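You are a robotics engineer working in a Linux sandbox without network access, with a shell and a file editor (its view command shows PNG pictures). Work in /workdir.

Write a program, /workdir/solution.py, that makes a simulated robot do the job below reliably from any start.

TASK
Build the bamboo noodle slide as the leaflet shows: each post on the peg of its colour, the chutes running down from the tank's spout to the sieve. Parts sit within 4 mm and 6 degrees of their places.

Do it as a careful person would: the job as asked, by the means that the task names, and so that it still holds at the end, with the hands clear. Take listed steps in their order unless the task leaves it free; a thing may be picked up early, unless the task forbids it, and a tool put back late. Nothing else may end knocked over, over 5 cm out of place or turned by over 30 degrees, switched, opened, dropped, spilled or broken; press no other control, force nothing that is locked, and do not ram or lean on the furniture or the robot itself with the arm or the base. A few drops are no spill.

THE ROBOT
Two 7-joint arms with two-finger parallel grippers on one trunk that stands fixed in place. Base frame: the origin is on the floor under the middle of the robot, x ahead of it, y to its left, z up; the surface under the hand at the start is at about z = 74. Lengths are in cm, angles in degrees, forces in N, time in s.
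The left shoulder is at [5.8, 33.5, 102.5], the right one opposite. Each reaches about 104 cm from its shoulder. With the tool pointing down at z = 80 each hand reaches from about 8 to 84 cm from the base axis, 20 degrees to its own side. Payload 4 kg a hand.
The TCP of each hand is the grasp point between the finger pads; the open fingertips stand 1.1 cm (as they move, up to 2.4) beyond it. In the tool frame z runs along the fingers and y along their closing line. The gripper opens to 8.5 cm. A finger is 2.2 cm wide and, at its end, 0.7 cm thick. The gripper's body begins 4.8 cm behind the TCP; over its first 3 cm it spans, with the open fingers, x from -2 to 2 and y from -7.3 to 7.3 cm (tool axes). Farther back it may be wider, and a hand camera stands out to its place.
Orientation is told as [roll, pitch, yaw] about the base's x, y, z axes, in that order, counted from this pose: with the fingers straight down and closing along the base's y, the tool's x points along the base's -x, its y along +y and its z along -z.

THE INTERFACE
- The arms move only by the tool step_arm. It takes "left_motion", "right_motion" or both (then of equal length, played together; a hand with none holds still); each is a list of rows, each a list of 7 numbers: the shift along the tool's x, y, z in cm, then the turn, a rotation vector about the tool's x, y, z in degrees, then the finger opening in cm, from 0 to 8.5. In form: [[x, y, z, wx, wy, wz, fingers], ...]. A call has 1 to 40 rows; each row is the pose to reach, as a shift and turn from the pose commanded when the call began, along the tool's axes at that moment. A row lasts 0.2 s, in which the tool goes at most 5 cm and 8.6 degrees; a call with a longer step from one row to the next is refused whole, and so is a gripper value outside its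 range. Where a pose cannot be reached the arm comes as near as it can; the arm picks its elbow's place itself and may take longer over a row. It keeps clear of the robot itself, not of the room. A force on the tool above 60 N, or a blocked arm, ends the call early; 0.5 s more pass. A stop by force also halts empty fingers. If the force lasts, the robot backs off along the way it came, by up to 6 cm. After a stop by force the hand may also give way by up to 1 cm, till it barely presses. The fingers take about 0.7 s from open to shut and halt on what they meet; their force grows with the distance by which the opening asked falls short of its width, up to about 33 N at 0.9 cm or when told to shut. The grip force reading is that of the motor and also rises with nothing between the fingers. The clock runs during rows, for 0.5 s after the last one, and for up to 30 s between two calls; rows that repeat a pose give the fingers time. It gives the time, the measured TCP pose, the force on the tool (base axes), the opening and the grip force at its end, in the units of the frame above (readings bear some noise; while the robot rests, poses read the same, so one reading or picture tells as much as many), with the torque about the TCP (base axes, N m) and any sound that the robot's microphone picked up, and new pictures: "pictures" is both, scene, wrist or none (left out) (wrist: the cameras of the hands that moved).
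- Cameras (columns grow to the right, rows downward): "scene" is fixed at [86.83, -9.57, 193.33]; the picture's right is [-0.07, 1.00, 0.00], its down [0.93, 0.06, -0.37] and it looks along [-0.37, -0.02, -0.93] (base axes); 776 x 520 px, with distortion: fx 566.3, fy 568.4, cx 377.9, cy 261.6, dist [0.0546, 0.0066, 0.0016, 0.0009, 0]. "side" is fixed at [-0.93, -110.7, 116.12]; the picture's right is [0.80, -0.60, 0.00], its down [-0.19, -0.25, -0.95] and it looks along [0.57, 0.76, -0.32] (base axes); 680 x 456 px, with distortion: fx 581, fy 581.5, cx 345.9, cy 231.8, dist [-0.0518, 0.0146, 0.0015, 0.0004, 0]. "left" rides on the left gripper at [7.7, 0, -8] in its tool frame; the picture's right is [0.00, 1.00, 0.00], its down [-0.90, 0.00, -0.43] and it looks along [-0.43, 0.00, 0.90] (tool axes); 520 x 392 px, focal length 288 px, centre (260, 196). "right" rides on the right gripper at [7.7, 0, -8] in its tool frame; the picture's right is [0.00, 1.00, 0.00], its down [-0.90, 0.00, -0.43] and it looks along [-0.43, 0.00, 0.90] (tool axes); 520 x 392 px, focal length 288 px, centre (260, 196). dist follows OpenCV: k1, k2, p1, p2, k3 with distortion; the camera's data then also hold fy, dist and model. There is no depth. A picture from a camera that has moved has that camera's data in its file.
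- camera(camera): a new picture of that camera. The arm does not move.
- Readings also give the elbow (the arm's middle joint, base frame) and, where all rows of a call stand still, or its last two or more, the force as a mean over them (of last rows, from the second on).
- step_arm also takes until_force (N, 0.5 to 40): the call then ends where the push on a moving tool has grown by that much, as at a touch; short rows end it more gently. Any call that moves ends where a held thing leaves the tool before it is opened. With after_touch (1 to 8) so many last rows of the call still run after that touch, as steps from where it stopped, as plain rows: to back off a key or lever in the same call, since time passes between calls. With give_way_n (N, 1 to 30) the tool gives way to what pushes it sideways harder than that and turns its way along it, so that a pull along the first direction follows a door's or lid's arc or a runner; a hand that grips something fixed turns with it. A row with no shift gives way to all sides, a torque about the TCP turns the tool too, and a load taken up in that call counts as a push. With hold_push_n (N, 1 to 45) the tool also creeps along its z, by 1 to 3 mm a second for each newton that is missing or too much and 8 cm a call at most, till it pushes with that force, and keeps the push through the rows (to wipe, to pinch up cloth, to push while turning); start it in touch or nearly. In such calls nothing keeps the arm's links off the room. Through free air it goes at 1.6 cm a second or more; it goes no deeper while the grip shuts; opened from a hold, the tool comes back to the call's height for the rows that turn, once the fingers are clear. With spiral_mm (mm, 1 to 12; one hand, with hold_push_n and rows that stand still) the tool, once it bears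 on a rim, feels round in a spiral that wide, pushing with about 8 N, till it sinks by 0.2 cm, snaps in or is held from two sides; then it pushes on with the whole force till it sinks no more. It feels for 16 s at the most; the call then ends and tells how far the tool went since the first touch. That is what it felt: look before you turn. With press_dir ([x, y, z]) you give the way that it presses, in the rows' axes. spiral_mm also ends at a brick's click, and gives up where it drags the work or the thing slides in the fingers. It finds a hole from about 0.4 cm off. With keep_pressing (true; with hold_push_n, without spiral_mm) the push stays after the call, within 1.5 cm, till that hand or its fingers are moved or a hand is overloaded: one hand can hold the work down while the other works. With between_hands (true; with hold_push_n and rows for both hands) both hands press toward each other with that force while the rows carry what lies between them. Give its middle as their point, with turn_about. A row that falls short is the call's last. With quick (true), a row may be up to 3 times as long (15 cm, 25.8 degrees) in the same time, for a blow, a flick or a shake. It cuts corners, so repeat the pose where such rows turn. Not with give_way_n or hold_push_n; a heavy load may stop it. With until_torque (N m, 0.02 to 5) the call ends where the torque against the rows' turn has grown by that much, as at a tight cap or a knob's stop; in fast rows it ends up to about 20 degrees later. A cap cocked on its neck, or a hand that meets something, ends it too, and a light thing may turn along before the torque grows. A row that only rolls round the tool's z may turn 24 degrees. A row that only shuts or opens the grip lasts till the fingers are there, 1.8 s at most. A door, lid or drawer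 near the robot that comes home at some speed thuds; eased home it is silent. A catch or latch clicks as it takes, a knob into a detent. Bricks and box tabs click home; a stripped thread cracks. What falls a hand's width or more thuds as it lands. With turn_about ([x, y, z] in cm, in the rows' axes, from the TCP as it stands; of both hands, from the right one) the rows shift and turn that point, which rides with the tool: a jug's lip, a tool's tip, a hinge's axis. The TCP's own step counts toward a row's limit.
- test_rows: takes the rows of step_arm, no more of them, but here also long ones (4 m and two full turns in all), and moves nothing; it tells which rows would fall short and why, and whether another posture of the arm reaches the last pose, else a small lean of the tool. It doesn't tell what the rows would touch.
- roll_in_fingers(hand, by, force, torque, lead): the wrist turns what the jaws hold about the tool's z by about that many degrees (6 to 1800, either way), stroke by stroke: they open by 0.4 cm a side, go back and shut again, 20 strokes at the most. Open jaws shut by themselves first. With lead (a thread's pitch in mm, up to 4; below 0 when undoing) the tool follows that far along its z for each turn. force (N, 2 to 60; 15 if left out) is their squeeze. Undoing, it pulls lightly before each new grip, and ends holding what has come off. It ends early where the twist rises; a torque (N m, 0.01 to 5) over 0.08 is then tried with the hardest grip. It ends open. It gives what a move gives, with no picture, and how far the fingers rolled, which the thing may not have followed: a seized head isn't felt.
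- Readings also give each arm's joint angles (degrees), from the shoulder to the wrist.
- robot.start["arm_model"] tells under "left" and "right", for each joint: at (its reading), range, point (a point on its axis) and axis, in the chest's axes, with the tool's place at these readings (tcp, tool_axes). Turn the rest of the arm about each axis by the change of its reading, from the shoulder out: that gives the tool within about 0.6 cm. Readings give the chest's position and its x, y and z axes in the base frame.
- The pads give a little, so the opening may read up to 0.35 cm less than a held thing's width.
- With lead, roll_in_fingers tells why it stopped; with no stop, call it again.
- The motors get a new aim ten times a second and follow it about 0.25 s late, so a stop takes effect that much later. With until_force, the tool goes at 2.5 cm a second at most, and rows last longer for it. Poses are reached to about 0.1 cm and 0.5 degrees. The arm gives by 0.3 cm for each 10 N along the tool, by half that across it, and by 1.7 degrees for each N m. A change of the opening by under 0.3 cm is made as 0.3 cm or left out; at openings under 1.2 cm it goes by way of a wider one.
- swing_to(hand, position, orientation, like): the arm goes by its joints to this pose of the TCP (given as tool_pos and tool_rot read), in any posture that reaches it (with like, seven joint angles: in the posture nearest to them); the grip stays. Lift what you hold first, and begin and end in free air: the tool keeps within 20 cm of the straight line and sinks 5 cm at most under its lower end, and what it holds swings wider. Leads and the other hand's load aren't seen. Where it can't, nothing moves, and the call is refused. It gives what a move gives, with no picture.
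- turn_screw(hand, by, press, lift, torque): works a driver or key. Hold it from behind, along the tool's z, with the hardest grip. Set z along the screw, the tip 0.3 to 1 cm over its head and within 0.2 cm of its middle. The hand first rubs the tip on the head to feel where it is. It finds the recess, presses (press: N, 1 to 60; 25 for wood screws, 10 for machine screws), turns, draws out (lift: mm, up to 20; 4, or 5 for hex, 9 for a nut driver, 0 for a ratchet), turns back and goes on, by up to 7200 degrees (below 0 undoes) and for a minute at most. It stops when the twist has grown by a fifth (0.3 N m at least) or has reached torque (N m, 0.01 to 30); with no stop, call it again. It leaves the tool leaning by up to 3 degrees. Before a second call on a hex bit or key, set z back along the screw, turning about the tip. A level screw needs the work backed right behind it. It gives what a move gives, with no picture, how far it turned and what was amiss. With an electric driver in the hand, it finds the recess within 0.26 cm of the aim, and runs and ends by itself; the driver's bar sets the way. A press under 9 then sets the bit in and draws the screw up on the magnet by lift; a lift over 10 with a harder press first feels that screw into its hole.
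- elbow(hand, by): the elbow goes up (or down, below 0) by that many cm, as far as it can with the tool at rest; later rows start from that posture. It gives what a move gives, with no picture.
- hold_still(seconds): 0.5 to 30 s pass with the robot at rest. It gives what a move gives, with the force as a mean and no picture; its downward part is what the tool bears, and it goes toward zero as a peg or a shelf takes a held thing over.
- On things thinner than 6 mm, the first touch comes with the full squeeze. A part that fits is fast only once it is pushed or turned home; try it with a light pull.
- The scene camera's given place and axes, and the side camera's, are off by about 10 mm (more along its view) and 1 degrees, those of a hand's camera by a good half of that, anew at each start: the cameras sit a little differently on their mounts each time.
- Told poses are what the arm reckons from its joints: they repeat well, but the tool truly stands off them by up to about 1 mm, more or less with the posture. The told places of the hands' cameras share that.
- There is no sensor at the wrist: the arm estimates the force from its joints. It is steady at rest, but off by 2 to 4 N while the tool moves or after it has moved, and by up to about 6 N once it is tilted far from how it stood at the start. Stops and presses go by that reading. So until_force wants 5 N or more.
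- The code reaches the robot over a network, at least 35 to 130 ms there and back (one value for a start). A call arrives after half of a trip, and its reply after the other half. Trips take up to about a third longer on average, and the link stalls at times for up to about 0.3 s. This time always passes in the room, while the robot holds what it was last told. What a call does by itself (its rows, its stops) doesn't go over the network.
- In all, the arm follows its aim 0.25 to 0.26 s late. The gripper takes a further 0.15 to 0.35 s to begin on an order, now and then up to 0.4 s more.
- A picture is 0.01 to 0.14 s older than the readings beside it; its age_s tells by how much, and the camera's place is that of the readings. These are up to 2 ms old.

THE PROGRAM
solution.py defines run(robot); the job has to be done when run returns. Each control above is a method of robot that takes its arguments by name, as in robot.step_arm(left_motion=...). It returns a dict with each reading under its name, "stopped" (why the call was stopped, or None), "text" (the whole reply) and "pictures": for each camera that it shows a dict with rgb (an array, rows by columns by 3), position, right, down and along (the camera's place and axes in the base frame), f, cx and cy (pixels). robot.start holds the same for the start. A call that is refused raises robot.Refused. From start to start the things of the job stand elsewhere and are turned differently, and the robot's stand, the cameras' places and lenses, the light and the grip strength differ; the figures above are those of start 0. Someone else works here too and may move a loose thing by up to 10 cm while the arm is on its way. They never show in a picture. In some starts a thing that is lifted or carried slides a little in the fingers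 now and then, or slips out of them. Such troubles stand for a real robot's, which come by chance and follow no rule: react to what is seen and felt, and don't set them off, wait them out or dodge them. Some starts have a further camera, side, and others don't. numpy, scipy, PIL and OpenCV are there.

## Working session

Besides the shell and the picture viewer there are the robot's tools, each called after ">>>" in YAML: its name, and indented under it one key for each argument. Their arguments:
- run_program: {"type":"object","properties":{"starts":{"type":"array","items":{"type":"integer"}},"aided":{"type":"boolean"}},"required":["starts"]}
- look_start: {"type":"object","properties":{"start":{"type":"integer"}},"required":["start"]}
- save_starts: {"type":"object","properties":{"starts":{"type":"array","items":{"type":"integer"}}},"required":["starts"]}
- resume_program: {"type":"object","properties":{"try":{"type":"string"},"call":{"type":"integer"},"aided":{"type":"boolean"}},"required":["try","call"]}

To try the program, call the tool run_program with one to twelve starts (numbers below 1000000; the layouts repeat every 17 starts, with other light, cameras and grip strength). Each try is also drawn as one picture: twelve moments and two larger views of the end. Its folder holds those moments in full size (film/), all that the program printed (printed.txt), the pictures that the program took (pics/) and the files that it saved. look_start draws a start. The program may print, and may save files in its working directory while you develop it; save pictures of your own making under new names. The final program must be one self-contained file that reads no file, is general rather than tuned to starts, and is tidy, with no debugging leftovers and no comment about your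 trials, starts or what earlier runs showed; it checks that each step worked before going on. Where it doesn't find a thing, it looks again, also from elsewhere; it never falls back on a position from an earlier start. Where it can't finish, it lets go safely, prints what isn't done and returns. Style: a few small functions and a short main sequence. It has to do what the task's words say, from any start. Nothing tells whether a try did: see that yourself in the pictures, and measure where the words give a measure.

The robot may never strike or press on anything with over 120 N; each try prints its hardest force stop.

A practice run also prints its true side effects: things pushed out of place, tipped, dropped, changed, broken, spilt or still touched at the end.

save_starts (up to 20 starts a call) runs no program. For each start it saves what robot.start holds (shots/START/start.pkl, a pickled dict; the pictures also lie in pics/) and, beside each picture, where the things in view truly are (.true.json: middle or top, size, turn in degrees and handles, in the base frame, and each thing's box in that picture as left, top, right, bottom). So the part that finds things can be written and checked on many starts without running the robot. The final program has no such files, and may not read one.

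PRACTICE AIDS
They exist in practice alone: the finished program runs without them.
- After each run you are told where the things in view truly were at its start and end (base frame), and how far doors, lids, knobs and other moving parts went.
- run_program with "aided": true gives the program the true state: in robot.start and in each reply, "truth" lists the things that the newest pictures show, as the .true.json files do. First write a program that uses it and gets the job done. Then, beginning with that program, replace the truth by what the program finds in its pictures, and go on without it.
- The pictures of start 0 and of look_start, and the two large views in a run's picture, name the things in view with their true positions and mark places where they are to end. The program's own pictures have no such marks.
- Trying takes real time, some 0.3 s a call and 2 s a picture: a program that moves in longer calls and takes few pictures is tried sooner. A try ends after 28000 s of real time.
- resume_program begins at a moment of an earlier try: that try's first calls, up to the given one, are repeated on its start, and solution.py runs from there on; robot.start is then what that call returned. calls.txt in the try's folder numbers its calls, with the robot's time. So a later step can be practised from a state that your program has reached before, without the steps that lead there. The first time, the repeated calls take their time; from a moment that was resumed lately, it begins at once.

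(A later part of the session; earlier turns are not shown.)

```bash
cd /workdir && cat src/c_sight.py src/d_arm.py
```

```text
# ---------------------------------------------------------------- pictures

# For each paint: hue, saturation, spread along and across the hue, log brightness and its spread, contrast with
# the surroundings and its spread, and how common the paint is.
COLOURS = np.array([
    (76, 0.43, 0.10, 0.060, 4.50, 0.45, -0.05, 0.35, 1.0),
    (46, 0.28, 0.07, 0.022, 5.10, 0.45, 0.25, 0.35, 1.0),
    (34, 0.38, 0.08, 0.022, 4.85, 0.40, 0.00, 0.25, 1.0),
    (24, 0.41, 0.06, 0.018, 5.20, 0.22, 0.00, 0.12, 3.0),
    (23, 0.60, 0.08, 0.035, 4.70, 0.40, 0.10, 0.35, 0.3),
    (22, 0.26, 0.08, 0.020, 4.65, 0.30, -0.20, 0.30, 3.0),
    (5, 0.56, 0.08, 0.040, 4.90, 0.45, 0.00, 0.30, 0.3),
    (45, 0.60, 0.08, 0.028, 4.90, 0.45, 0.10, 0.30, 0.3),
    (226, 0.40, 0.12, 0.050, 4.70, 0.50, -0.10, 0.35, 0.3),
    (30, 0.03, 0.05, 0.025, 5.25, 0.35, 0.35, 0.25, 1.0),
    (30, 0.01, 0.05, 0.030, 4.95, 0.30, 0.00, 0.12, 3.0),
    (30, 0.05, 0.12, 0.060, 3.70, 0.55, -0.20, 0.45, 2.0)])
CELL, BORDER = 0.5, 50
gripper_of = lru_cache(64)(make_gripper)


def features(rgb):
    """Two opponent colour axes, log brightness and contrast for each pixel."""
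    r, g, b = np.moveaxis(rgb, -1, 0)
    top = rgb.max(-1) + 8
    around = cv2.medianBlur(np.clip(top[::2, ::2], 0, 255).astype("u1"), 15)
    around = cv2.resize(around, top.shape[::-1]).astype("f4")
    return (r - (g + b) / 2) / top, 0.866 * (g - b) / top, np.log(top), np.log(top / around)


def paint_odds(rgb):
    """How likely each paint is at each pixel, from 0 to 255."""
    a, b, light, contrast = features(rgb)
    odds = [np.full_like(a, 2e-3)]
    for hue, saturation, along, across, bright, bright_by, lift, lift_by, share in COLOURS.astype("f4"):
        cos, sin = np.cos(np.radians(hue)), np.sin(np.radians(hue))
        off = (((a * cos + b * sin - saturation) / along) ** 2 + ((b * cos - a * sin) / across) ** 2
               + ((light - bright) / bright_by) ** 2 + ((contrast - lift) / lift_by) ** 2)
        odds.append(share / (along * across * bright_by * lift_by) * (1 + off / 8) ** -6)
    odds = np.array(odds) / sum(odds)
    odds[WOOD] += 0.4 * odds[PALE]
    odds[PALE] += 0.8 * odds[WHITE] * (light > 5.45)
    slope = np.hypot(*np.gradient(light)) + np.hypot(*np.gradient(a)) + np.hypot(*np.gradient(b))
    edge = cv2.dilate(slope ** 4 / (slope ** 4 + 0.04 ** 4), np.ones((3, 3)))
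    return (255 * np.array([*odds, odds[WHITE] + odds[GREY], edge]).clip(0, 1)).astype("u1")


def grey_of(pictures):
    """The colour that grey has in a camera's pictures."""
    pixels = np.vstack([rgb[::4, ::4].reshape(-1, 3) for rgb in pictures]).astype(float)
    pixels = pixels[(pixels.min(1) > 85) & (pixels.max(1) < 245)]
    tints, grey = pixels / pixels.mean(1, keepdims=True), np.ones(3)
    for reach in (0.16, 0.12, 0.08, 0.08):
        grey = np.median(tints[norm(tints - grey, axis=1) < reach], axis=0)
    return grey


class View:
    """A picture from a hand's camera."""

    def __init__(self, hand, picture):
        axes = Rotation.from_matrix(np.c_[picture["right"], picture["down"], picture["along"]])
        self.hand, self.told, self.raw = hand, frame(axes.as_matrix(), picture["position"]), picture["rgb"]
        self.focal, self.middle = picture["f"], np.array([picture["cx"], picture["cy"]]) - 0.5
        self.size = np.array(self.raw.shape[1::-1])
        self.gripper = Thing(gripper_of(round(min(hand.read("gripper_width"), 8.5), 1)), hand.pose)

    @property
    def T(self):
        return self.told @ self.hand.mount

    @cached_property
    def rgb(self):
        return cv2.GaussianBlur((self.raw / self.hand.grey).astype("f4"), (0, 0), 0.7)

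    @cached_property
    def odds(self):
        return paint_odds(self.rgb)

    def project(self, points):
        """Pixels and depths of points; those behind the camera land outside the picture."""
        own = (points - self.T[:3, 3]) @ self.T[:3, :3]
        depth = np.maximum(own[..., 2:], 1e-3)
        return own[..., :2] / depth * self.focal + self.middle, depth[..., 0]

    def inside(self, spots, margin=2):
        return ((spots > margin) & (spots < self.size - 1 - margin)).all(-1)

    def rays(self, spots):
        return unit(np.c_[(spots - self.middle) / self.focal, np.ones(len(spots))]) @ self.T[:3, :3].T

    def cast(self, things, spots):
        """What the pixels should show; the camera's own gripper is the last owner."""
        return cast([*things, self.gripper], self.T[:3, 3], self.rays(spots))

    def chance(self, paints, spots):
        column, row = np.moveaxis(np.clip(np.rint(spots), 0, self.size - 1).astype(int), -1, 0)
        return self.odds[paints % FACE, row, column] / 255

    def flattened(self, image, plane, cells, beyond=0):
        """An image of this view laid on a grid of cells along a frame's x (rows) and y (columns)."""
        lens = np.array([[self.focal, 0, self.middle[0]], [0, self.focal, self.middle[1]], [0, 0, 1]])
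        warp = lens @ (inv(self.T) @ plane)[:3, [1, 0, 3]] * (CELL, CELL, 1)
        return cv2.warpPerspective(image, warp, cells[::-1], borderValue=beyond,
                                   flags=cv2.WARP_INVERSE_MAP | cv2.INTER_NEAREST)

    def faces(self, thing):
        spot, depth = self.project(thing.centre)
        return depth > 2 and self.inside(spot, -0.7 * self.focal * thing.shape.radius / depth)


# ---------------------------------------------------------------- fitting a model to pictures

Outline = namedtuple("Outline", "view points along paints worth")
TRIALS = np.random.default_rng(0).normal(size=(400, 6)) * np.linspace(0, 1, 400)[:, None] ** 0.3


def across(view, points, along):
    """The pixels of edge points and the edges' normals there."""
    spots = view.project(points)[0]
    return spots, unit(view.project(points + 0.01 * along)[0] - spots) @ [[0, -1], [1, 0]]


def outline(view, things, others):
    """The edges of things that a view should show, with the paints on their two sides."""
    eye = view.T[:3, 3]
    ranges = [norm(t.centre - eye) for t in things]
    edges = [t.edges(eye, (3 + t.shape.radius / 6) * np.clip(far / 28, 0.4, 1) * far / view.focal)
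             for t, far in zip(things, ranges)]
    points, along = (np.vstack(column) for column in zip(*edges))
    seen = view.inside(view.project(points)[0], 4)
    points, along = points[seen], along[seen]
    spots, normals = across(view, points, along)
    sides = view.cast([*things, *others], np.vstack([spots - 0.2 * normals, spots + 0.2 * normals]))
    depth, paint, owner = (values.reshape(2, -1) for values in sides)
    keep = ((paint[0] != paint[1]) | (owner[0] != owner[1])) & (owner < len(things) + len(others)).all(0)
    keep &= (depth.min(0) > norm(points - eye, axis=1) - 0.6) & ((owner >= 0) & (owner < len(things))).any(0)
    paints, normals = paint[:, keep] % FACE, normals[keep]
    alike = ((normals @ normals[::5].T) ** 16).sum(1) / (len(normals) / 5 + 1)
    worth = np.where(paints[0] == paints[1], 0.5, 1) * (0.3 / np.maximum(alike, 0.12)) ** 0.8
    return Outline(view, points[keep], along[keep], paints, worth)


def crossings(line, spots, normals, reach):
    """For each edge point: the three offsets along its normal that look most like that edge, and how much so."""
    offsets = np.arange(-reach - 1, reach + 1.1, 0.5)
    probe = spots[:, None] + offsets[:, None] * normals[:, None]
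    beside = 1.2 * (normals @ [[0, -1], [1, 0]])[:, None]
    rgb = sum(cv2.remap(line.view.rgb, (probe + k * beside).astype("f4"), None, cv2.INTER_CUBIC,
                        borderMode=cv2.BORDER_REPLICATE) for k in (-1, 0, 1)) / 3
    slope = norm(rgb[:, 2:] - rgb[:, :-2], axis=2)
    before, here, after, probe = slope[:, :-2], slope[:, 1:-1], slope[:, 2:], probe[:, 2:-2]
    likeness = ((here >= before) & (here > after)) * here ** 2 / (here ** 2 + 8 ** 2)
    for sign, own, other in ((-1, *line.paints), (1, *line.paints[::-1])):
        chance = line.view.chance(np.where(own > 0, own, other)[:, None], probe + sign * 1.6 * normals[:, None])
        likeness = likeness * (0.3 + 0.7 * np.sqrt(np.where(own[:, None] > 0, chance, 1 - chance)))
    exact = offsets[2:-2] + 0.25 * (before - after) / np.minimum(before - 2 * here + after, -1e-6)
    best = np.argsort(-likeness, axis=1)[:, :3]
    return np.take_along_axis(exact, best, 1), np.take_along_axis(likeness, best, 1)


def evidence_of(line, change, axes, reach):
    """How the edge points' offsets follow a small motion along and about the axes, and where their edges may be."""
    view, points = line.view, moved(change, line.points)
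    spots, normals = across(view, points, line.along @ change[:3, :3].T)
    depth = view.project(points)[1][:, None]
    pull = np.c_[normals * view.focal, -((spots - view.middle) * normals).sum(1)] / depth @ view.T[:3, :3].T
    gain = np.c_[pull @ axes[:3, :3], np.radians(np.cross(points - axes[:3, 3], pull)) @ axes[:3, :3]]
    pixels = int(np.clip(2.5 * np.percentile(norm(gain * reach, axis=1), 80), 3, 40))
    return gain, *crossings(line, spots, normals, pixels), line.worth


def agreement(gain, offsets, likeness, step, blur):
    """How well each edge candidate agrees with a motion."""
    return likeness * np.exp(-0.5 * ((offsets - (step @ gain.T)[..., None]) / blur) ** 2)


def fit(things, views, others, spread, axes=None):
    """The motion that lays the things' edges on those in the views, and the share of edges that then match.

    The spread says how far the things may be off, along and about the axes (the room's, at their centre).
    """
    axes = shift(*things[0].centre) if axes is None else axes
    spread, total, change, match = np.array(spread, float), np.zeros(6), SAME, 0.0
    for stage in range(3):
        if stage < 2:
            placed, drawn = [thing.after(change) for thing in things], change
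            lines = [outline(view, shown, others) for view in views if (shown := list(filter(view.faces, placed)))]
            lines = [line for line in lines if len(line.points) > 5]
            if sum(len(line.points) for line in lines) < 15:
                return SAME, 0.0
        here = change @ axes
        found = [evidence_of(line, change @ inv(drawn), here, spread * (1, 0.2, 0)[stage]) for line in lines]
        gain, offsets, likeness, worth = (np.concatenate(column) for column in zip(*found))
        step, blur = np.zeros(6), (2.5, 1.5, 0.8)[stage]
        if stage == 0:
            few = slice(None, None, len(gain) // 300 + 1)
            blur = max(1.5, 0.35 * np.median(norm(gain * spread, axis=1)))
            scores = agreement(gain[few], offsets[few], likeness[few], TRIALS * spread, blur).max(2) @ worth[few]
            step = TRIALS[np.argmax(scores * (1 - 0.01 * (TRIALS ** 2).sum(1)))] * spread
        for blur in np.geomspace(blur, 0.8, 8):
            fits = agreement(gain, offsets, likeness, step, blur) + 1e-9
            target = (fits * offsets).sum(1) / fits.sum(1)
            weight = worth * fits.sum(1) / (fits.sum(1) + 0.15) / max(blur, 1.5) ** 2
            step = np.linalg.solve((gain.T * weight) @ gain + np.diag(spread ** -2),
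                                   gain.T @ (weight * target) - total / spread ** 2)
        total += step
        change = here @ shift(*step[:3]) @ turn(*step[3:]) @ inv(axes)
        match = np.average(agreement(gain, offsets, likeness, step, 1.0).max(1), weights=worth)
    return change, match


def colour_match(thing, views, others):
    """How well the pixels that a thing should cover have its colours; small patches count almost as large ones."""
    sums, counts = np.full(FACE, 1.5), np.full(FACE, 4.0)
    for view in filter(lambda view: view.faces(thing), views):
        spots = view.project(thing.skin[::len(thing.shape.skin) // 400 + 1])[0]
        spots = 0.92 * spots + 0.08 * spots.mean(0)
        spots = spots[view.inside(spots)]
        _, paint, owner = view.cast([thing, *others], spots)
        paint, spots = paint[owner == 0] % FACE, spots[owner == 0]
        sums += np.bincount(paint, np.sqrt(view.chance(paint, spots)), FACE)
        counts += np.bincount(paint, minlength=FACE)
    return np.average((sums / counts)[thing.shape.paints], weights=counts[thing.shape.paints] ** 0.25)


# ---------------------------------------------------------------- searching the table


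@lru_cache
def template(shape, rest):
    """Groups of points that show from above on a resting shape, each with its paint and its weight."""
    thing, rng, seen = Thing(shape, shape.rests[rest]), np.random.default_rng(1), []
    aims = thing.centre + rng.uniform(-1, 1, (5, 4000, 3)) * (shape.radius + 1.5)
    eyes = thing.centre + 90 * unit(np.array([(0, 0, 2), (1, 0, 2), (-1, 0, 2), (0, 1, 2), (0, -1, 2)]))
    for eye, rays in zip(eyes, unit(aims - eyes[:, None])):
        depth, paint, _ = cast([thing], eye, rays)
        seen.append(np.c_[eye + rays * np.minimum(depth, 200)[:, None], paint % FACE][paint % FACE % BLACK > 0])
    seen = rng.permutation(np.vstack(seen))
    counts = np.bincount(seen[:, 3].astype(int))
    groups = [(paint, seen[seen[:, 3] == paint][:50, :3], counts[paint] ** 0.3 / (counts ** 0.3).sum())
              for paint in np.flatnonzero(counts)]
    rims = rng.permutation(thing.edges(eyes[0], 0.3)[0])
    rims = rims[cast([thing], eyes[0], unit(rims - eyes[0]))[0] > norm(rims - eyes[0], axis=1) - 0.2][:50]
    gap = cKDTree(thing.skin[:, :2]).query(aims[0, :, :2])[0]
    around = np.c_[aims[0, (gap > 0.7) & (gap < 1.5), :2][:40], np.full(40, np.median(rims[:, 2]))]
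    return groups + [(EDGE, rims, 0.6), (EDGE, around, -0.3), (counts.argmax(), around, -0.3)]


class Evidence:
    """How much of each paint the views show at the points of a grid, where known things leave them open."""

    def __init__(self, views, known, low, high):
        self.corner = np.array(low) - BORDER * CELL
        self.cells = tuple(((np.array(high) - low) / CELL).astype(int) + 2 * BORDER)
        self.views, self.floors, self.layers = views, [], {}
        for view in views:
            spots = np.stack(np.meshgrid(*[np.arange(1, n, 3.0) for n in view.size]), -1)
            depth, _, owner = view.cast(known, spots.reshape(-1, 2))
            height = view.T[2, 3] + view.rays(spots.reshape(-1, 2))[:, 2] * np.minimum(depth, 500)
            covers = np.array([bool(thing.shape.grips) for thing in known] + [True, False])
            floor = np.where(covers[owner], 999, np.where(owner < 0, 0, height)).reshape(spots.shape[:2])
            self.floors.append(cv2.resize(cv2.dilate(floor.astype("f4"), np.ones((2, 2))), tuple(view.size),
                                          interpolation=cv2.INTER_NEAREST))

    def layer(self, paint, z):
        """The mean chance of a paint at a height; paint 0 gives which views see each point."""
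        if (paint, z) not in self.layers:
            grid = shift(*self.corner, z), self.cells
            if paint == 0:
                layer = np.array([v.flattened(f, *grid, 999) < z + 1.5 for v, f in zip(self.views, self.floors)])
            else:
                shown = np.sqrt(np.array([v.flattened(v.odds[paint], *grid) for v in self.views], "f4") / 255)
                layer = (shown * self.layer(0, z)).sum(0) / (self.layer(0, z).sum(0, dtype="f4") + 0.3)
            self.layers[paint, z] = layer
        return self.layers[paint, z]

    def table(self):
        """The near right and far left corners of the grey top."""
        grey = self.layer(CHINA, TABLE_TOP)[BORDER:-BORDER, BORDER:-BORDER] > 0.6
        right, left = np.flatnonzero(grey[28:96].mean(0) > 0.5)[[0, -1]]
        near = np.argmax(grey[:, right:left].mean(1) > 0.5)
        return self.corner + CELL * (BORDER + np.array([(near, right), (len(grey), left)]))

    def candidates(self, shape, rest, height, count):
        """The poses in which a shape resting at a height best explains the colours."""
        upright = shape.is_round and abs(shape.rests[rest][2, 2]) > 0.99
        yaws = 360 * spaced(360, 360 if upright else min(15, 60 / shape.radius))
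        rows, columns = np.array(self.cells) - 2 * BORDER
        scores = np.zeros((len(yaws), rows, columns), "f4")
        for (paint, points, weight), (score, yaw) in itertools.product(template(shape, rest), zip(scores, yaws)):
            cells = np.rint(moved(shift(z=height) @ turn(z=yaw), points) / CELL).astype(int) + (BORDER, BORDER, 0)
            total = np.zeros_like(score)
            for row, column, level in cells:
                total += self.layer(paint, level * CELL)[row:row + rows, column:column + columns]
            score += weight / len(points) * total
        peaks = np.argwhere(scores == ndimage.maximum_filter(scores, (3, 7, 7), mode=("wrap", "nearest", "nearest")))
        peaks = peaks[np.argsort(-scores[tuple(peaks.T)])[:count]]
        return [shift(*self.corner + CELL * (peak[1:] + BORDER), height) @ turn(z=yaws[peak[0]]) @ shape.rests[rest]
                for peak in peaks]


# ---------------------------------------------------------------- arms

SIDES = {"left": 1, "right": -1}
UPPER_ARM, FOREARM, WRIST_TO_TCP = 42.08, 31.44, 30.95
JOINT_LIMITS = np.array([175, 126, 175, 145, 175, 117, 175])
JOINT_SIGNS = {"left": np.array([-1, 1, 1, 1, 1, 1, 1]), "right": np.array([1, 1, -1, 1, -1, 1, -1])}
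WIDE_OPEN = 8.5


class Trouble(Exception):
    """A step did not go as it should."""


def shoulder(side):
    return np.array([6, 33.5 * SIDES[side], 102.5])


def posture(side, poses):
    """For tool poses: the joint angles with the elbow up, the reach to spare, and the elbow's and wrist's places."""
    wrist = poses[:, :3, 3] - WRIST_TO_TCP * poses[:, :3, 2] - shoulder(side)
    span, n = norm(wrist, axis=1, keepdims=True), unit(wrist)
    along = np.minimum((UPPER_ARM ** 2 - FOREARM ** 2 + span ** 2) / (2 * span), UPPER_ARM - 0.01)
    elbow = along * n + np.sqrt(UPPER_ARM ** 2 - along ** 2) * unit(UP - n * n[:, 2:])
    u, f, hinge = unit(elbow), unit(wrist - elbow), unit(np.cross(UP, n))
    N = np.stack([np.cross(hinge, f), hinge, f], 1) @ poses[:, :3, :3]
    joints = [np.arctan2(n[:, 1], n[:, 0]), np.arcsin((np.cross(UP, u) * hinge).sum(1)), 0 * n[:, 0],
              np.arccos((u * f).sum(1).clip(-1, 1)), np.arctan2(N[:, 1, 2], N[:, 0, 2]),
              np.arccos(N[:, 2, 2].clip(-1, 1)), np.arctan2(-N[:, 2, 1], N[:, 2, 0])]
    return (np.degrees(joints).T * JOINT_SIGNS[side], UPPER_ARM + FOREARM - span[:, 0],
            elbow + shoulder(side), wrist + shoulder(side))


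def slack(side, poses):
    """How far tool poses keep from the arm's limits, a straight wrist and the robot's body, roughly in degrees."""
    joints, spare, _, wrist = posture(side, np.reshape(poses, (-1, 4, 4)))
    to_limits = ((JOINT_LIMITS - np.abs(joints)) * (1, 1, 1, 1, 0.4, 1, 0.5)).min(1)
    to_body = np.hypot(wrist[:, 0] - 6, np.maximum(wrist[:, 1] * SIDES[side], 0)) - 15
    least = np.min([to_limits, 6 * spare, 2 * (joints[:, 5] - 12), 4 * to_body], axis=0)
    return least.reshape(np.shape(poses)[:-2])


def course_of(side, T, roll=None):
    """A tool pose as place, lean and yaw; the yaw is counted on past a full turn as the last joint's roll is."""
    lean = unit(np.cross(-UP, T[:3, 2])) * angle(-UP, T[:3, 2])
    yaw = heading(-(turn(*-lean) @ T)[:3, 0])
    joints, _, _, wrist = posture(side, T[None])
    rough = heading(wrist[0] - shoulder(side)) + 180 - SIDES[side] * (joints[0, 6] if roll is None else roll)
    return np.r_[T[:3, 3], lean[:2], yaw + 360 * np.round((rough - yaw) / 360)]


def poses_of(courses):
    flat = np.reshape(courses, (-1, 6))
    turns = (Rotation.from_rotvec(flat[:, 3:] * (1, 1, 0), degrees=True)
             * Rotation.from_rotvec(flat[:, 3:] * (0, 0, 1), degrees=True))
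    poses = np.tile(SAME, (len(flat), 1, 1))
    poses[:, :3, :3], poses[:, :3, 3] = turns.as_matrix(), flat[:, :3]
    return (poses @ FINGERS_DOWN).reshape(*np.shape(courses)[:-1], 4, 4)


def paced(courses, pace):
    """The poses of rows that follow courses at so many cm a row at the most, easing in and out."""
    gaps = np.diff(courses, axis=0)
    rows = np.r_[0, np.cumsum(np.maximum(norm(gaps[:, :3], axis=1) / pace, norm(gaps[:, 3:], axis=1) / 8) + 1e-6)]
    count = int(np.ceil(rows[-1])) + 2 if rows[-1] > 0.5 else 1
    speed = np.minimum(np.minimum(np.arange(count), np.arange(count)[::-1]) + 1, 3)
    at = rows[-1] * np.cumsum(speed) / speed.sum()
    return poses_of(np.transpose([np.interp(at, rows, column) for column in np.transpose(courses)]))


class Hand:
    """One arm: its last reading, its camera's true mounting and what it holds (in the tool's frame)."""

    def __init__(self, robot, side):
        self.robot, self.side, self.reading, self.opening = robot, side, robot.start, WIDE_OPEN
        self.mount, self.grey, self.load, self.grip = SAME, np.ones(3), None, None

    def read(self, name):
        return self.reading[f"{self.side}_{name}"]

    @property
    def pose(self):
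        turned = Rotation.from_euler("xyz", self.read("tool_rot"), degrees=True).as_matrix()
        return frame(turned, self.read("tool_pos")) @ FINGERS_DOWN

    @property
    def course(self):
        return course_of(self.side, self.pose, self.read("joint angles")[6])

    @property
    def carried(self):
        return Thing(self.load.shape, self.pose @ self.load.T)

    @property
    def holds(self):
        return max(self.grip.width - 0.6, 0.1) < self.read("gripper_width") < self.grip.width + 0.45

    @property
    def twisted(self):
        """Whether the shoulder has rolled over into a posture that leaves little room to move."""
        return abs(self.read("joint angles")[2]) > 80

    def pose_for(self, goal):
        """The tool pose that has the load at a goal and is turned least from the present one."""
        return min(goal @ self.load.shape.spins @ inv(self.load.T), key=lambda T: norm(turn_of(inv(self.pose) @ T)))

    def play(self, poses, openings=None, **options):
        """Runs through the poses; tells why the arm stopped early, if it did."""
        openings = np.full(len(poses), self.opening) if openings is None else openings
        for first in range(0, len(poses), 40):
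            steps = inv(self.pose) @ poses[first:first + 40]
            rows = [[*step[:3, 3].tolist(), *turn_of(step).tolist(), float(opening)]
                    for step, opening in zip(steps, openings[first:])]
            self.reading = self.robot.step_arm(**{f"{self.side}_motion": rows}, **options)
            self.opening = rows[-1][-1]
            if self.reading["stopped"]:
                return self.reading["stopped"]
        return None

    def go(self, T, pace=2.0, **options):
        """Goes straight to a pose nearby."""
        start, end = self.course, course_of(self.side, T)
        end[5] += 360 * np.round((start[5] - end[5]) / 360)
        return self.play(paced([start, end], pace), **options)

    def set_fingers(self, opening):
        self.play([self.pose], [opening])

    def raise_elbow(self):
        """Brings the elbow back up if it has swung aside."""
        if norm(posture(self.side, self.pose[None])[2][0] - self.read("elbow")) > 11:
            self.reading = self.robot.elbow(hand=self.side, by=30)

    def untwist(self):
        """Swings the arm into its usual posture; the tool needs free air around it."""
        usual = posture(self.side, self.pose[None])[0][0]
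        self.reading = self.robot.swing_to(hand=self.side, position=list(self.read("tool_pos")),
                                           orientation=list(self.read("tool_rot")), like=usual.tolist())

    def look(self):
        return View(self, self.robot.camera(camera=self.side)["pictures"][self.side])
```

```bash
cd /workdir && cat src/e_bench.py src/f_plan.py
```

```text
# ---------------------------------------------------------------- what stands where

WORK_AREA = np.array([(17, -94), (92, 58)])
LEAST, SURE = 0.17, 0.3  # scores of a search
GONE, THERE = 0.14, 0.25  # shares of matching edges
FLAT = np.array([1, 1, 1e-4, 1e-4, 1e-4, 1])
LANDMARKS = np.array([(*place, BASE_TOP) for place in [*sum(PEGS.values(), []), *CUP_RINGS, TUB_RING]])
KIT = {CHUTE: 3, TUB: 1, SIEVE: 1, TANK: 1, CUP: 2, **{post: 2 for post in POSTS.values()}, LID: 1, SPOUT: 1}
Guess = namedtuple("Guess", "score thing")


def refit(thing, views, others, spread, axes=None):
    """A thing where the views show it, and how well its edges match there."""
    change, match = fit([thing], views, others, spread, axes)
    return thing.after(change), match


def track(things, views, others, spread, wider, guesses=(SAME,), axes=None):
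    """Fits things close to their poses, unless they match clearly better after a wider fit from a guessed motion."""
    def tried(guess, reach):
        change, match = fit([thing.after(guess) for thing in things], views, others, reach, axes)
        return change @ guess, match

    near = tried(SAME, spread)
    far = tried(max((tried(guess, wider) for guess in guesses), key=lambda pair: pair[1])[0], spread)
    return far if far[1] > 1.12 * near[1] + 0.02 else near


def sightings(T, views):
    """The base as each view that covers it would place it, starting from a pose, and how well it matches."""
    fits = [(view, refit(Thing(BASE, T), [view], [], FLAT * (1.3, 1.3, 1, 1, 1, 2))[0]) for view in views
            if view.inside(view.project(moved(T, LANDMARKS))[0]).sum() >= 7]
    return [(view, *refit(base, [view], [], (0.2, 0.2, 0.5, 1, 1, 0.5))) for view, base in fits]


def find_base(views):
    guesses = [T @ end for T in Evidence(views, [], *WORK_AREA).candidates(BASE, 0, TABLE_TOP, 2)
               for end in (SAME, turn(z=180))]
    return Thing(BASE, max(guesses, key=lambda T: sum(match for *_, match in sightings(T, views))))


def calibrate(hands, views, rough):
    """Works out, from how the base shows in the views, where it is and how each camera sits on its hand."""
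    def unpack(x):
        for hand, offset in zip(hands, x[3:].reshape(-1, 6)):
            hand.mount = shift(*offset[:3]) @ turn(*offset[3:])
        return shift(*x[:2]) @ rough.T @ turn(z=x[2])

    def misfit(x):
        marks = moved(unpack(x), LANDMARKS)
        errors = [(view.project(marks)[0] - spots)[view.inside(spots)].ravel() / 0.5 for view, spots in seen]
        return np.concatenate([*errors, x[3:] / 0.6])

    seen = [(view, view.project(moved(base.T, LANDMARKS))[0])
            for view, base, match in sightings(rough.T, views) if match > 0.25]
    if any(sum(view.hand is hand for view, _ in seen) < 2 for hand in hands):
        raise Trouble("the base does not show well enough")
    return Thing(BASE, unpack(least_squares(misfit, np.zeros(3 + 6 * len(hands)), loss="soft_l1").x))


def find_leaflet(views, base):
    """The leaflet stands where the views agree on what is printed on its page."""
    def agreed(x, yaw):
        plane = shift(x, base.centre[1], TABLE_TOP) @ turn(z=yaw) @ PAGE @ turn(y=-90) @ shift(y=-40)
        shown = np.array([view.flattened(detail, plane, (40, 160)) for view, detail in zip(views, details)])
        return np.convolve(np.cbrt(shown.sum(0) ** 2 - (shown ** 2).sum(0)).sum(0), np.ones(84), "valid")

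    greys = [np.log(view.rgb.mean(2) + 8) for view in views]
    details = [np.clip(cv2.GaussianBlur(g, (0, 0), 2) - cv2.GaussianBlur(g, (0, 0), 7), -0.1, 0.1) for g in greys]
    x, yaw = base.centre[0] + 24, 0
    for xs, yaws in ((np.arange(-12, 13), np.arange(-15, 16, 3)), (np.arange(-3, 4) / 4, np.arange(-2, 3))):
        x, yaw = max(itertools.product(x + xs, yaw + yaws), key=lambda guess: agreed(*guess).max())
    aside = CELL * agreed(x, yaw).argmax() - 19
    rough = Thing(LEAFLET, shift(x, base.centre[1], TABLE_TOP) @ turn(z=yaw) @ shift(y=aside))
    return refit(rough, views, [base], FLAT * (0.3, 1.5, 1, 1, 1, 0.5))[0]


def ground(points, things, margin):
    """The height of the table, tray or base under each point, with these grown by a margin."""
    heights = np.full(len(points), TABLE_TOP)
    for thing in things:
        if thing.shape in (BASE, *TRAYS):
            half = thing.shape.solids[0].half
            on = (np.abs(moved(inv(thing.T), points)[:, :2]) < half[:2] + margin).all(1)
            heights[on] = TABLE_TOP + 2 * half[2]
    return heights


def judged(thing, views, others, spread=(0.7, 0.7, 0.5, 8, 8, 6)):
    """A guess fitted to the views and scored by its edges, its colours and how it rests on the ground."""
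    thing, _ = refit(thing, views, others, spread)
    thing, match = refit(thing, views, others, (0.3, 0.3, 0.3, 5, 5, 3))
    sunk = np.max(ground(thing.skin, others, -0.3) - thing.skin[:, 2])
    score = match * colour_match(thing, views, others) * np.interp(sunk, (0.2, 1.5), (1, 0.5))
    return Guess(0 if overlaps(thing, others) else score, thing)


def settled(thing, others):
    """A thing put exactly on the ground, and exactly level, where it nearly is so."""
    T = thing.T
    for rest in thing.shape.rests:
        up = T[:3, :3] @ rest[2, :3] if thing.shape is not SPOUT else unit(UP - T[:3, 2] * T[2, 2])
        if angle(up, UP) < 2.5:
            T = nudged(T, np.r_[0, 0, 0, unit(np.cross(up, UP)) * angle(up, UP)], thing.shape.centre)
    skin = moved(T, thing.shape.skin)
    sunk = np.max(ground(skin, others, -0.3) - skin[:, 2])
    return Thing(thing.shape, shift(z=sunk) @ T if abs(sunk) < 0.45 else T)


def overlaps(thing, others):
    near = [other.skin for other in others if norm(other.centre - thing.centre) < other.shape.radius + 2]
    return bool(near) and np.mean(cKDTree(np.vstack(near)).query(thing.skin)[0] < 0.25) > 0.3


def best_of(guesses):
    return max(guesses, key=lambda guess: guess.score)


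def right_way_round(guess, views, others):
    for other in guess.thing.shape.lookalikes if guess.score > LEAST else ():
        guess = best_of([guess, judged(Thing(guess.thing.shape, guess.thing.T @ other), views, others)])
    return guess


def search(shape, views, known, area, hints=()):
    """The likeliest place of a shape besides the known things; odd rests are tried if the usual one fails."""
    evidence = Evidence(views, known, *area)
    best = best_of([Guess(-1, None), *(judged(hint, views, known) for hint in hints)])
    heights = (TRAY_TOP / 2, BASE_TOP) if hints else (TRAY_TOP / 2,)
    for rest in range(len(shape.rests)):
        for height in heights:
            guesses = evidence.candidates(shape, rest, TABLE_TOP + height, 4)
            best = best_of([best, *(judged(Thing(shape, T), views, known) for T in guesses)])
        if best.score > SURE:
            break
    return right_way_round(best, views, known)


def find_trays(views, known, area):
    """The trays on the two sides of the base, each turned so that its x points away from the robot."""
    middle, trays = known[0].centre[1], []
    for shape, half in zip(TRAYS, ([(area[0, 0], middle), area[1]], [area[0], (area[1, 0], middle)])):
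        guesses = [T @ turn(z=90 * round(-heading(T[:3, 0]) / 90))
                   for T in Evidence(views, known, *np.array(half)).candidates(shape, 0, TABLE_TOP, 5)]
        tray, match = max((refit(Thing(shape, T), views, known, FLAT * (1.5, 1.5, 1, 1, 1, 4)) for T in guesses),
                          key=lambda pair: pair[1])
        trays += [tray] if match > 0.25 else []
    return trays


# ---------------------------------------------------------------- keeping clear

BACK, LIFT, CRUISE = 4.5, 4.0, 108
Plan = namedtuple("Plan", "cost hand thing grip pick place")
NO_PLAN = Plan(np.inf, *[None] * 5)


@lru_cache(256)
def gripper_boxes(width, opening):
    """Boxes around a gripper whose fingers move between two openings: x from, x to, |y| from, |y| to, and front."""
    tip, inner, outer = fingertips(width), width / 2, opening / 2
    return np.array([(-1.1, 1.1, inner, outer + 0.75, tip), (-1.1, 1.1, inner, outer + 1.45, tip - 0.6),
                     (-1.5, 1.5, inner, outer + 3.0, tip - 3.75), (-2, 2, inner, outer + 3.8, tip - 5.5),
                     (-2, 2, 0, 7.2, -6), (-2, 2, 0, 3.75, -4.8), (-3.75, 3.75, 0, 3.75, -10.5),
                     (6.5, 10.2, 0, 1.4, -8.6), (-5.7, -3, 0, 2, -8.6), (-5, 8.3, 0, 4.8, -14.2)])


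def box_gap(boxes, points):
    """The least distance, up to 3 cm, from points in the tool's frame to boxes that reach back to the wrist."""
    x, y, z = points[:, 0], np.abs(points[:, 1]), points[:, 2]
    near = (y < 11) & (x > -9) & (x < 13) & (z < 5.5) & (z > -38)
    x, y, z = x[near, None], y[near, None], z[near, None]
    gaps = [np.maximum(boxes[:, 0] - x, x - boxes[:, 1]), np.maximum(boxes[:, 2] - y, y - boxes[:, 3]), z - boxes[:, 4]]
    return np.sqrt((np.maximum(gaps, 0) ** 2).sum(0).min(initial=9))


class Room:
    """The things that a hand and its load have to keep clear of; a gripper at work, by a margin at least."""

    def __init__(self, things, margin=0.2):
        self.things, self.margin = things, margin
        points = np.vstack([thing.skin for thing in things])
        self.points = points[points[:, 2] > ground(points, things, 0.1) + 0.1]
        self.tree, self.costs = cKDTree(self.points), {}

    def height(self, points):
        return np.min(points[:, 2] - ground(points, self.things, 0.3))

    def distance(self, points, reach):
        return self.tree.query(points, distance_upper_bound=reach)[0].min()

    def gaps(self, side, T, boxes, load=None):
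        """How far an arm with its tool at a pose, and its load, stay from the things and from the ground."""
        corners = np.vstack([np.c_[boxes[:, x], y * boxes[:, 3], boxes[:, 4]] for x in (0, 1) for y in (-1, 1)])
        _, _, (elbow,), (wrist,) = posture(side, T[None])
        arm = np.linspace(wrist, elbow, 8)
        aside = min(box_gap(boxes, moved(inv(T), self.points)), self.distance(arm, 12) - 7)
        above = min(self.height(moved(T, corners)), self.height(arm) - 7)
        if load is not None:
            skin = moved(T @ load.T, load.shape.skin[::4])
            aside, above = min(aside, self.distance(skin, 3)), min(above, self.height(skin))
        return aside, above

    def crowding(self, side, T, grip):
        """The cost of the gripper's nearness to things while it opens or shuts at a pose, or lifts from there."""
        aside, above = self.gaps(side, T, gripper_boxes(grip.width, grip.opening))
        if aside < self.margin or above < 0.6 * self.margin:
            return np.inf
        if T[2, 2] > -0.99:
            lifted = [self.gaps(side, shift(z=z) @ T, gripper_boxes(grip.width, grip.width))[0] for z in (2.5, 6)]
            aside = min(aside, *lifted)
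        return 8 * max(0, 1 - aside / 1.3) ** 2 if aside >= self.margin else np.inf

    def cheapest(self, side, poses, costs, grip, bound=np.inf):
        """Of poses with costs of their own, the one that costs least with its crowding, if under a bound."""
        best = None
        for index in np.argsort(costs):
            if costs[index] >= bound:
                break
            key = side, poses[index].tobytes(), grip.opening
            if key not in self.costs:
                self.costs[key] = self.crowding(side, poses[index], grip)
            cost = costs[index] + self.costs[key]
            if cost < bound:
                bound, best = cost, poses[index]
        return (np.inf if best is None else bound), best


def strain(side, poses):
    """The cost of working at poses, which the arm must also reach when drawn back and when lifted."""
    least = np.min([slack(side, p) for p in (poses, poses @ shift(z=-BACK), shift(z=LIFT + 2) @ poses)], axis=0)
    return np.where(least > 4, 8 * np.maximum(0, 1 - least / 28) ** 2, np.inf)


@lru_cache
def usable_grips(shape):
    """The grips in which only the fingers' pads touch the shape."""
    return [grip for grip in shape.grips
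            if box_gap(gripper_boxes(grip.width + 0.5, grip.width)[2:], moved(inv(grip.T), shape.skin)) > 0.25]


def plan_move(hands, thing, goal, room, whim, firm=True, bound=np.inf):
    """The cheapest way to take a thing to a goal in one grip; whims are random costs that vary a second try."""
    grips, best = [grip for grip in usable_grips(thing.shape) if grip.firm or not firm], NO_PLAN
    tools = thing.shape.spins[None] @ np.array([grip.T for grip in grips])[:, None]
    for hand in hands:
        picks, places = thing.T @ tools, goal @ tools
        pick_costs, place_costs = strain(hand.side, picks), strain(hand.side, places)
        own = np.array([grip.cost for grip in grips]) + whim(len(grips))
        floors = own + pick_costs.min(1) + place_costs.min(1)
        for k in np.argsort(floors):
            spare = min(bound, best.cost) - own[k]
            if floors[k] >= spare + own[k]:
                break
            first, pick = room.cheapest(hand.side, picks[k], pick_costs[k], grips[k], spare - place_costs[k].min())
            if pick is not None:
                second, place = room.cheapest(hand.side, places[k], place_costs[k], grips[k], spare - first)
                if place is not None:
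                    best = Plan(own[k] + first + second, hand, thing, grips[k], pick, place)
    return best


def free_spots(shape, rest, room, area, near):
    """Poses for a resting shape on level ground; first the roomy ones clear of the base, central and near a point."""
    (edge, right), (_, left) = area
    flat, base, spots = cKDTree(room.points[:, :2]), cKDTree(room.things[0].skin[:, :2]), []
    yaws = (0,) if shape.is_round and abs(rest[2, 2]) > 0.99 else range(0, 360, 45)
    for x, y, yaw in itertools.product(np.arange(edge + 5, 75, 2.0), np.arange(right + 8, left - 8, 2.0), yaws):
        spot = shift(x, y) @ turn(z=yaw) @ rest
        foot = moved(spot, shape.skin[::9])
        space = min(flat.query(foot[:, :2], distance_upper_bound=7)[0].min(), 6, foot[:, 0].min() - edge)
        if space > 2:
            heights = ground(np.vstack([foot + (a, b, 0) for a in (-1, 1) for b in (-1, 1)]), room.things, 0)
            if np.ptp(heights) == 0 and heights[0] < TABLE_TOP + BASE_TOP - 0.1:
                space += min(base.query(foot[:, :2])[0].min(), 11) / 2
                cost = abs(x - 48) / 10 + np.hypot(x - near[0], y - near[1]) / 12 - space
                spots.append((cost, shift(z=heights[0]) @ spot))
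    return [spot for _, spot in sorted(spots, key=lambda pair: pair[0])]


def within_reach(side, courses, wanted):
    """The courses, each moved toward or away from the shoulder as little as it takes to have the wanted slack."""
    out = courses[:, :2] - shoulder(side)[:2]
    way = np.c_[unit(out) * np.sign(48 - norm(out, axis=1, keepdims=True)), np.zeros((len(out), 4))]
    tries = courses[:, None] + np.arange(0, 20, 0.5)[:, None] * way[:, None]
    good = slack(side, poses_of(tries)) >= wanted
    return tries[np.arange(len(tries)), good.argmax(1)] if good.any(1).all() else None


def high_route(hand, goal):
    """Three legs to a high pose that keep above anything that may stand on the table."""
    start, end = hand.course, course_of(hand.side, goal)
    raised = np.r_[start[:2], max(start[2], CRUISE - 2), start[3:]]
    return [start, raised], [raised, end], [end, end]


def humped(path, clear):
    """A path with heights as low as are clear; it climbs ahead of what is in its way and has no dips."""
    def rising(courses):
        height = min(path[[0, -1], 2])
        for course in courses:
            while height < CRUISE + 20 and not clear(np.r_[course[:2], height, course[3:]][None]):
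                height += 1.5
            yield height

    heights, stations = np.minimum([*rising(path)], [*rising(path[::-1])][::-1]), np.arange(len(path))
    heights[[0, -1]] = np.maximum(heights, path[:, 2])[[0, -1]]
    return np.c_[path[:, :2], (heights - 1.5 * np.abs(stations[:, None] - stations)).max(1), path[:, 3:]]


def bowed_paths(hand, path, clear, edge):
    """A path bowed this way and that, and humped; first where a load is low and far from the table's near edge."""
    def hazard(path):
        x, _, z, _ = (poses_of(path) @ [*(hand.load.centre if hand.load else (0, 0, 0)), 1]).T
        return np.mean(z + 0.6 * np.maximum(0, edge + 20 - x))

    arc = np.sin(np.linspace(0, np.pi, len(path)))[:, None] * np.eye(6)[0] * norm(path[-1, :2] - path[0, :2])
    yield from sorted((humped(path + bow * arc, clear) for bow in (0, 0.12, -0.12, 0.24)), key=hazard)


def line(*stops):
    """Closely spaced courses that run straight from stop to stop."""
    return np.vstack([np.linspace(a, b, int(max(norm((b - a)[:3]) / 1.5, norm((b - a)[3:]) / 6)) + 2)
                      for a, b in zip(stops, stops[1:])])


def way_out(course, clear):
    """The nearest course, at or beside the one given, from which the hand can rise freely."""
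    for far, yaw in [(0, 0), *itertools.product((2, 4, 7), range(0, 360, 30))]:
        aside = course + far * np.r_[turn(z=yaw)[:2, 0], 0.5, 0, 0, 0]
        if clear(line(course, aside, np.r_[aside[:2], max(aside[2], CRUISE + 3), aside[3:]])):
            return aside
    return course


def route(hand, goal, room, opening, edge):
    """Three legs to a pose: up, across (level if the hand is empty) and down; or straight to one nearby."""
    def clear(boxes, least, leg):
        leg = within_reach(hand.side, leg, wanted)
        return leg is not None and all((np.array(room.gaps(hand.side, T, boxes, hand.load)) >= least).all()
                                       for T in poses_of(leg))

    start, end = hand.course, course_of(hand.side, goal)
    wanted = min(8, slack(hand.side, poses_of([start, end])).min() - 0.01)
    width = round(min(hand.read("gripper_width"), WIDE_OPEN), 1)
    openings = (width, width, width) if hand.load else (width, max(width, opening), opening)
    boxes = [gripper_boxes(min(width, each), each) for each in openings]
    first, last = (0.6 * np.minimum(room.gaps(hand.side, poses_of(course), box, hand.load), 1) - 0.01
                   for course, box in ((start, boxes[0]), (end, boxes[2])))
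    if len(line(start, end)) < 9 and clear(boxes[1], np.minimum(first, last) / 0.65, line(start, end)):
        return [start] * 2, within_reach(hand.side, line(start, end), wanted), [end] * 2
    leaving, crossing, arriving = (partial(clear, *pair) for pair in zip(boxes, (first, 2, last)))
    for sidestep in (False, True):
        out, back = (way_out(start, leaving), way_out(end, arriving)) if sidestep else (start, end)
        path = line(out, back)
        level = [] if hand.load else [np.c_[path[:, :2], np.full(len(path), path[:, 2].max()), path[:, 3:]]]
        for path in itertools.chain(level, bowed_paths(hand, path, crossing, edge)):
            for floor in path[:, 2].min() + np.arange(0, 30, 1.5):
                path[:, 2] = np.maximum(path[:, 2], floor)
                up, down = line(start, out, path[0]), line(path[-1], back, end)
                if leaving(up) and crossing(path) and arriving(down):
                    return [within_reach(hand.side, leg, wanted) for leg in (up, path, down)]
    raise Trouble("there is no clear way")
```

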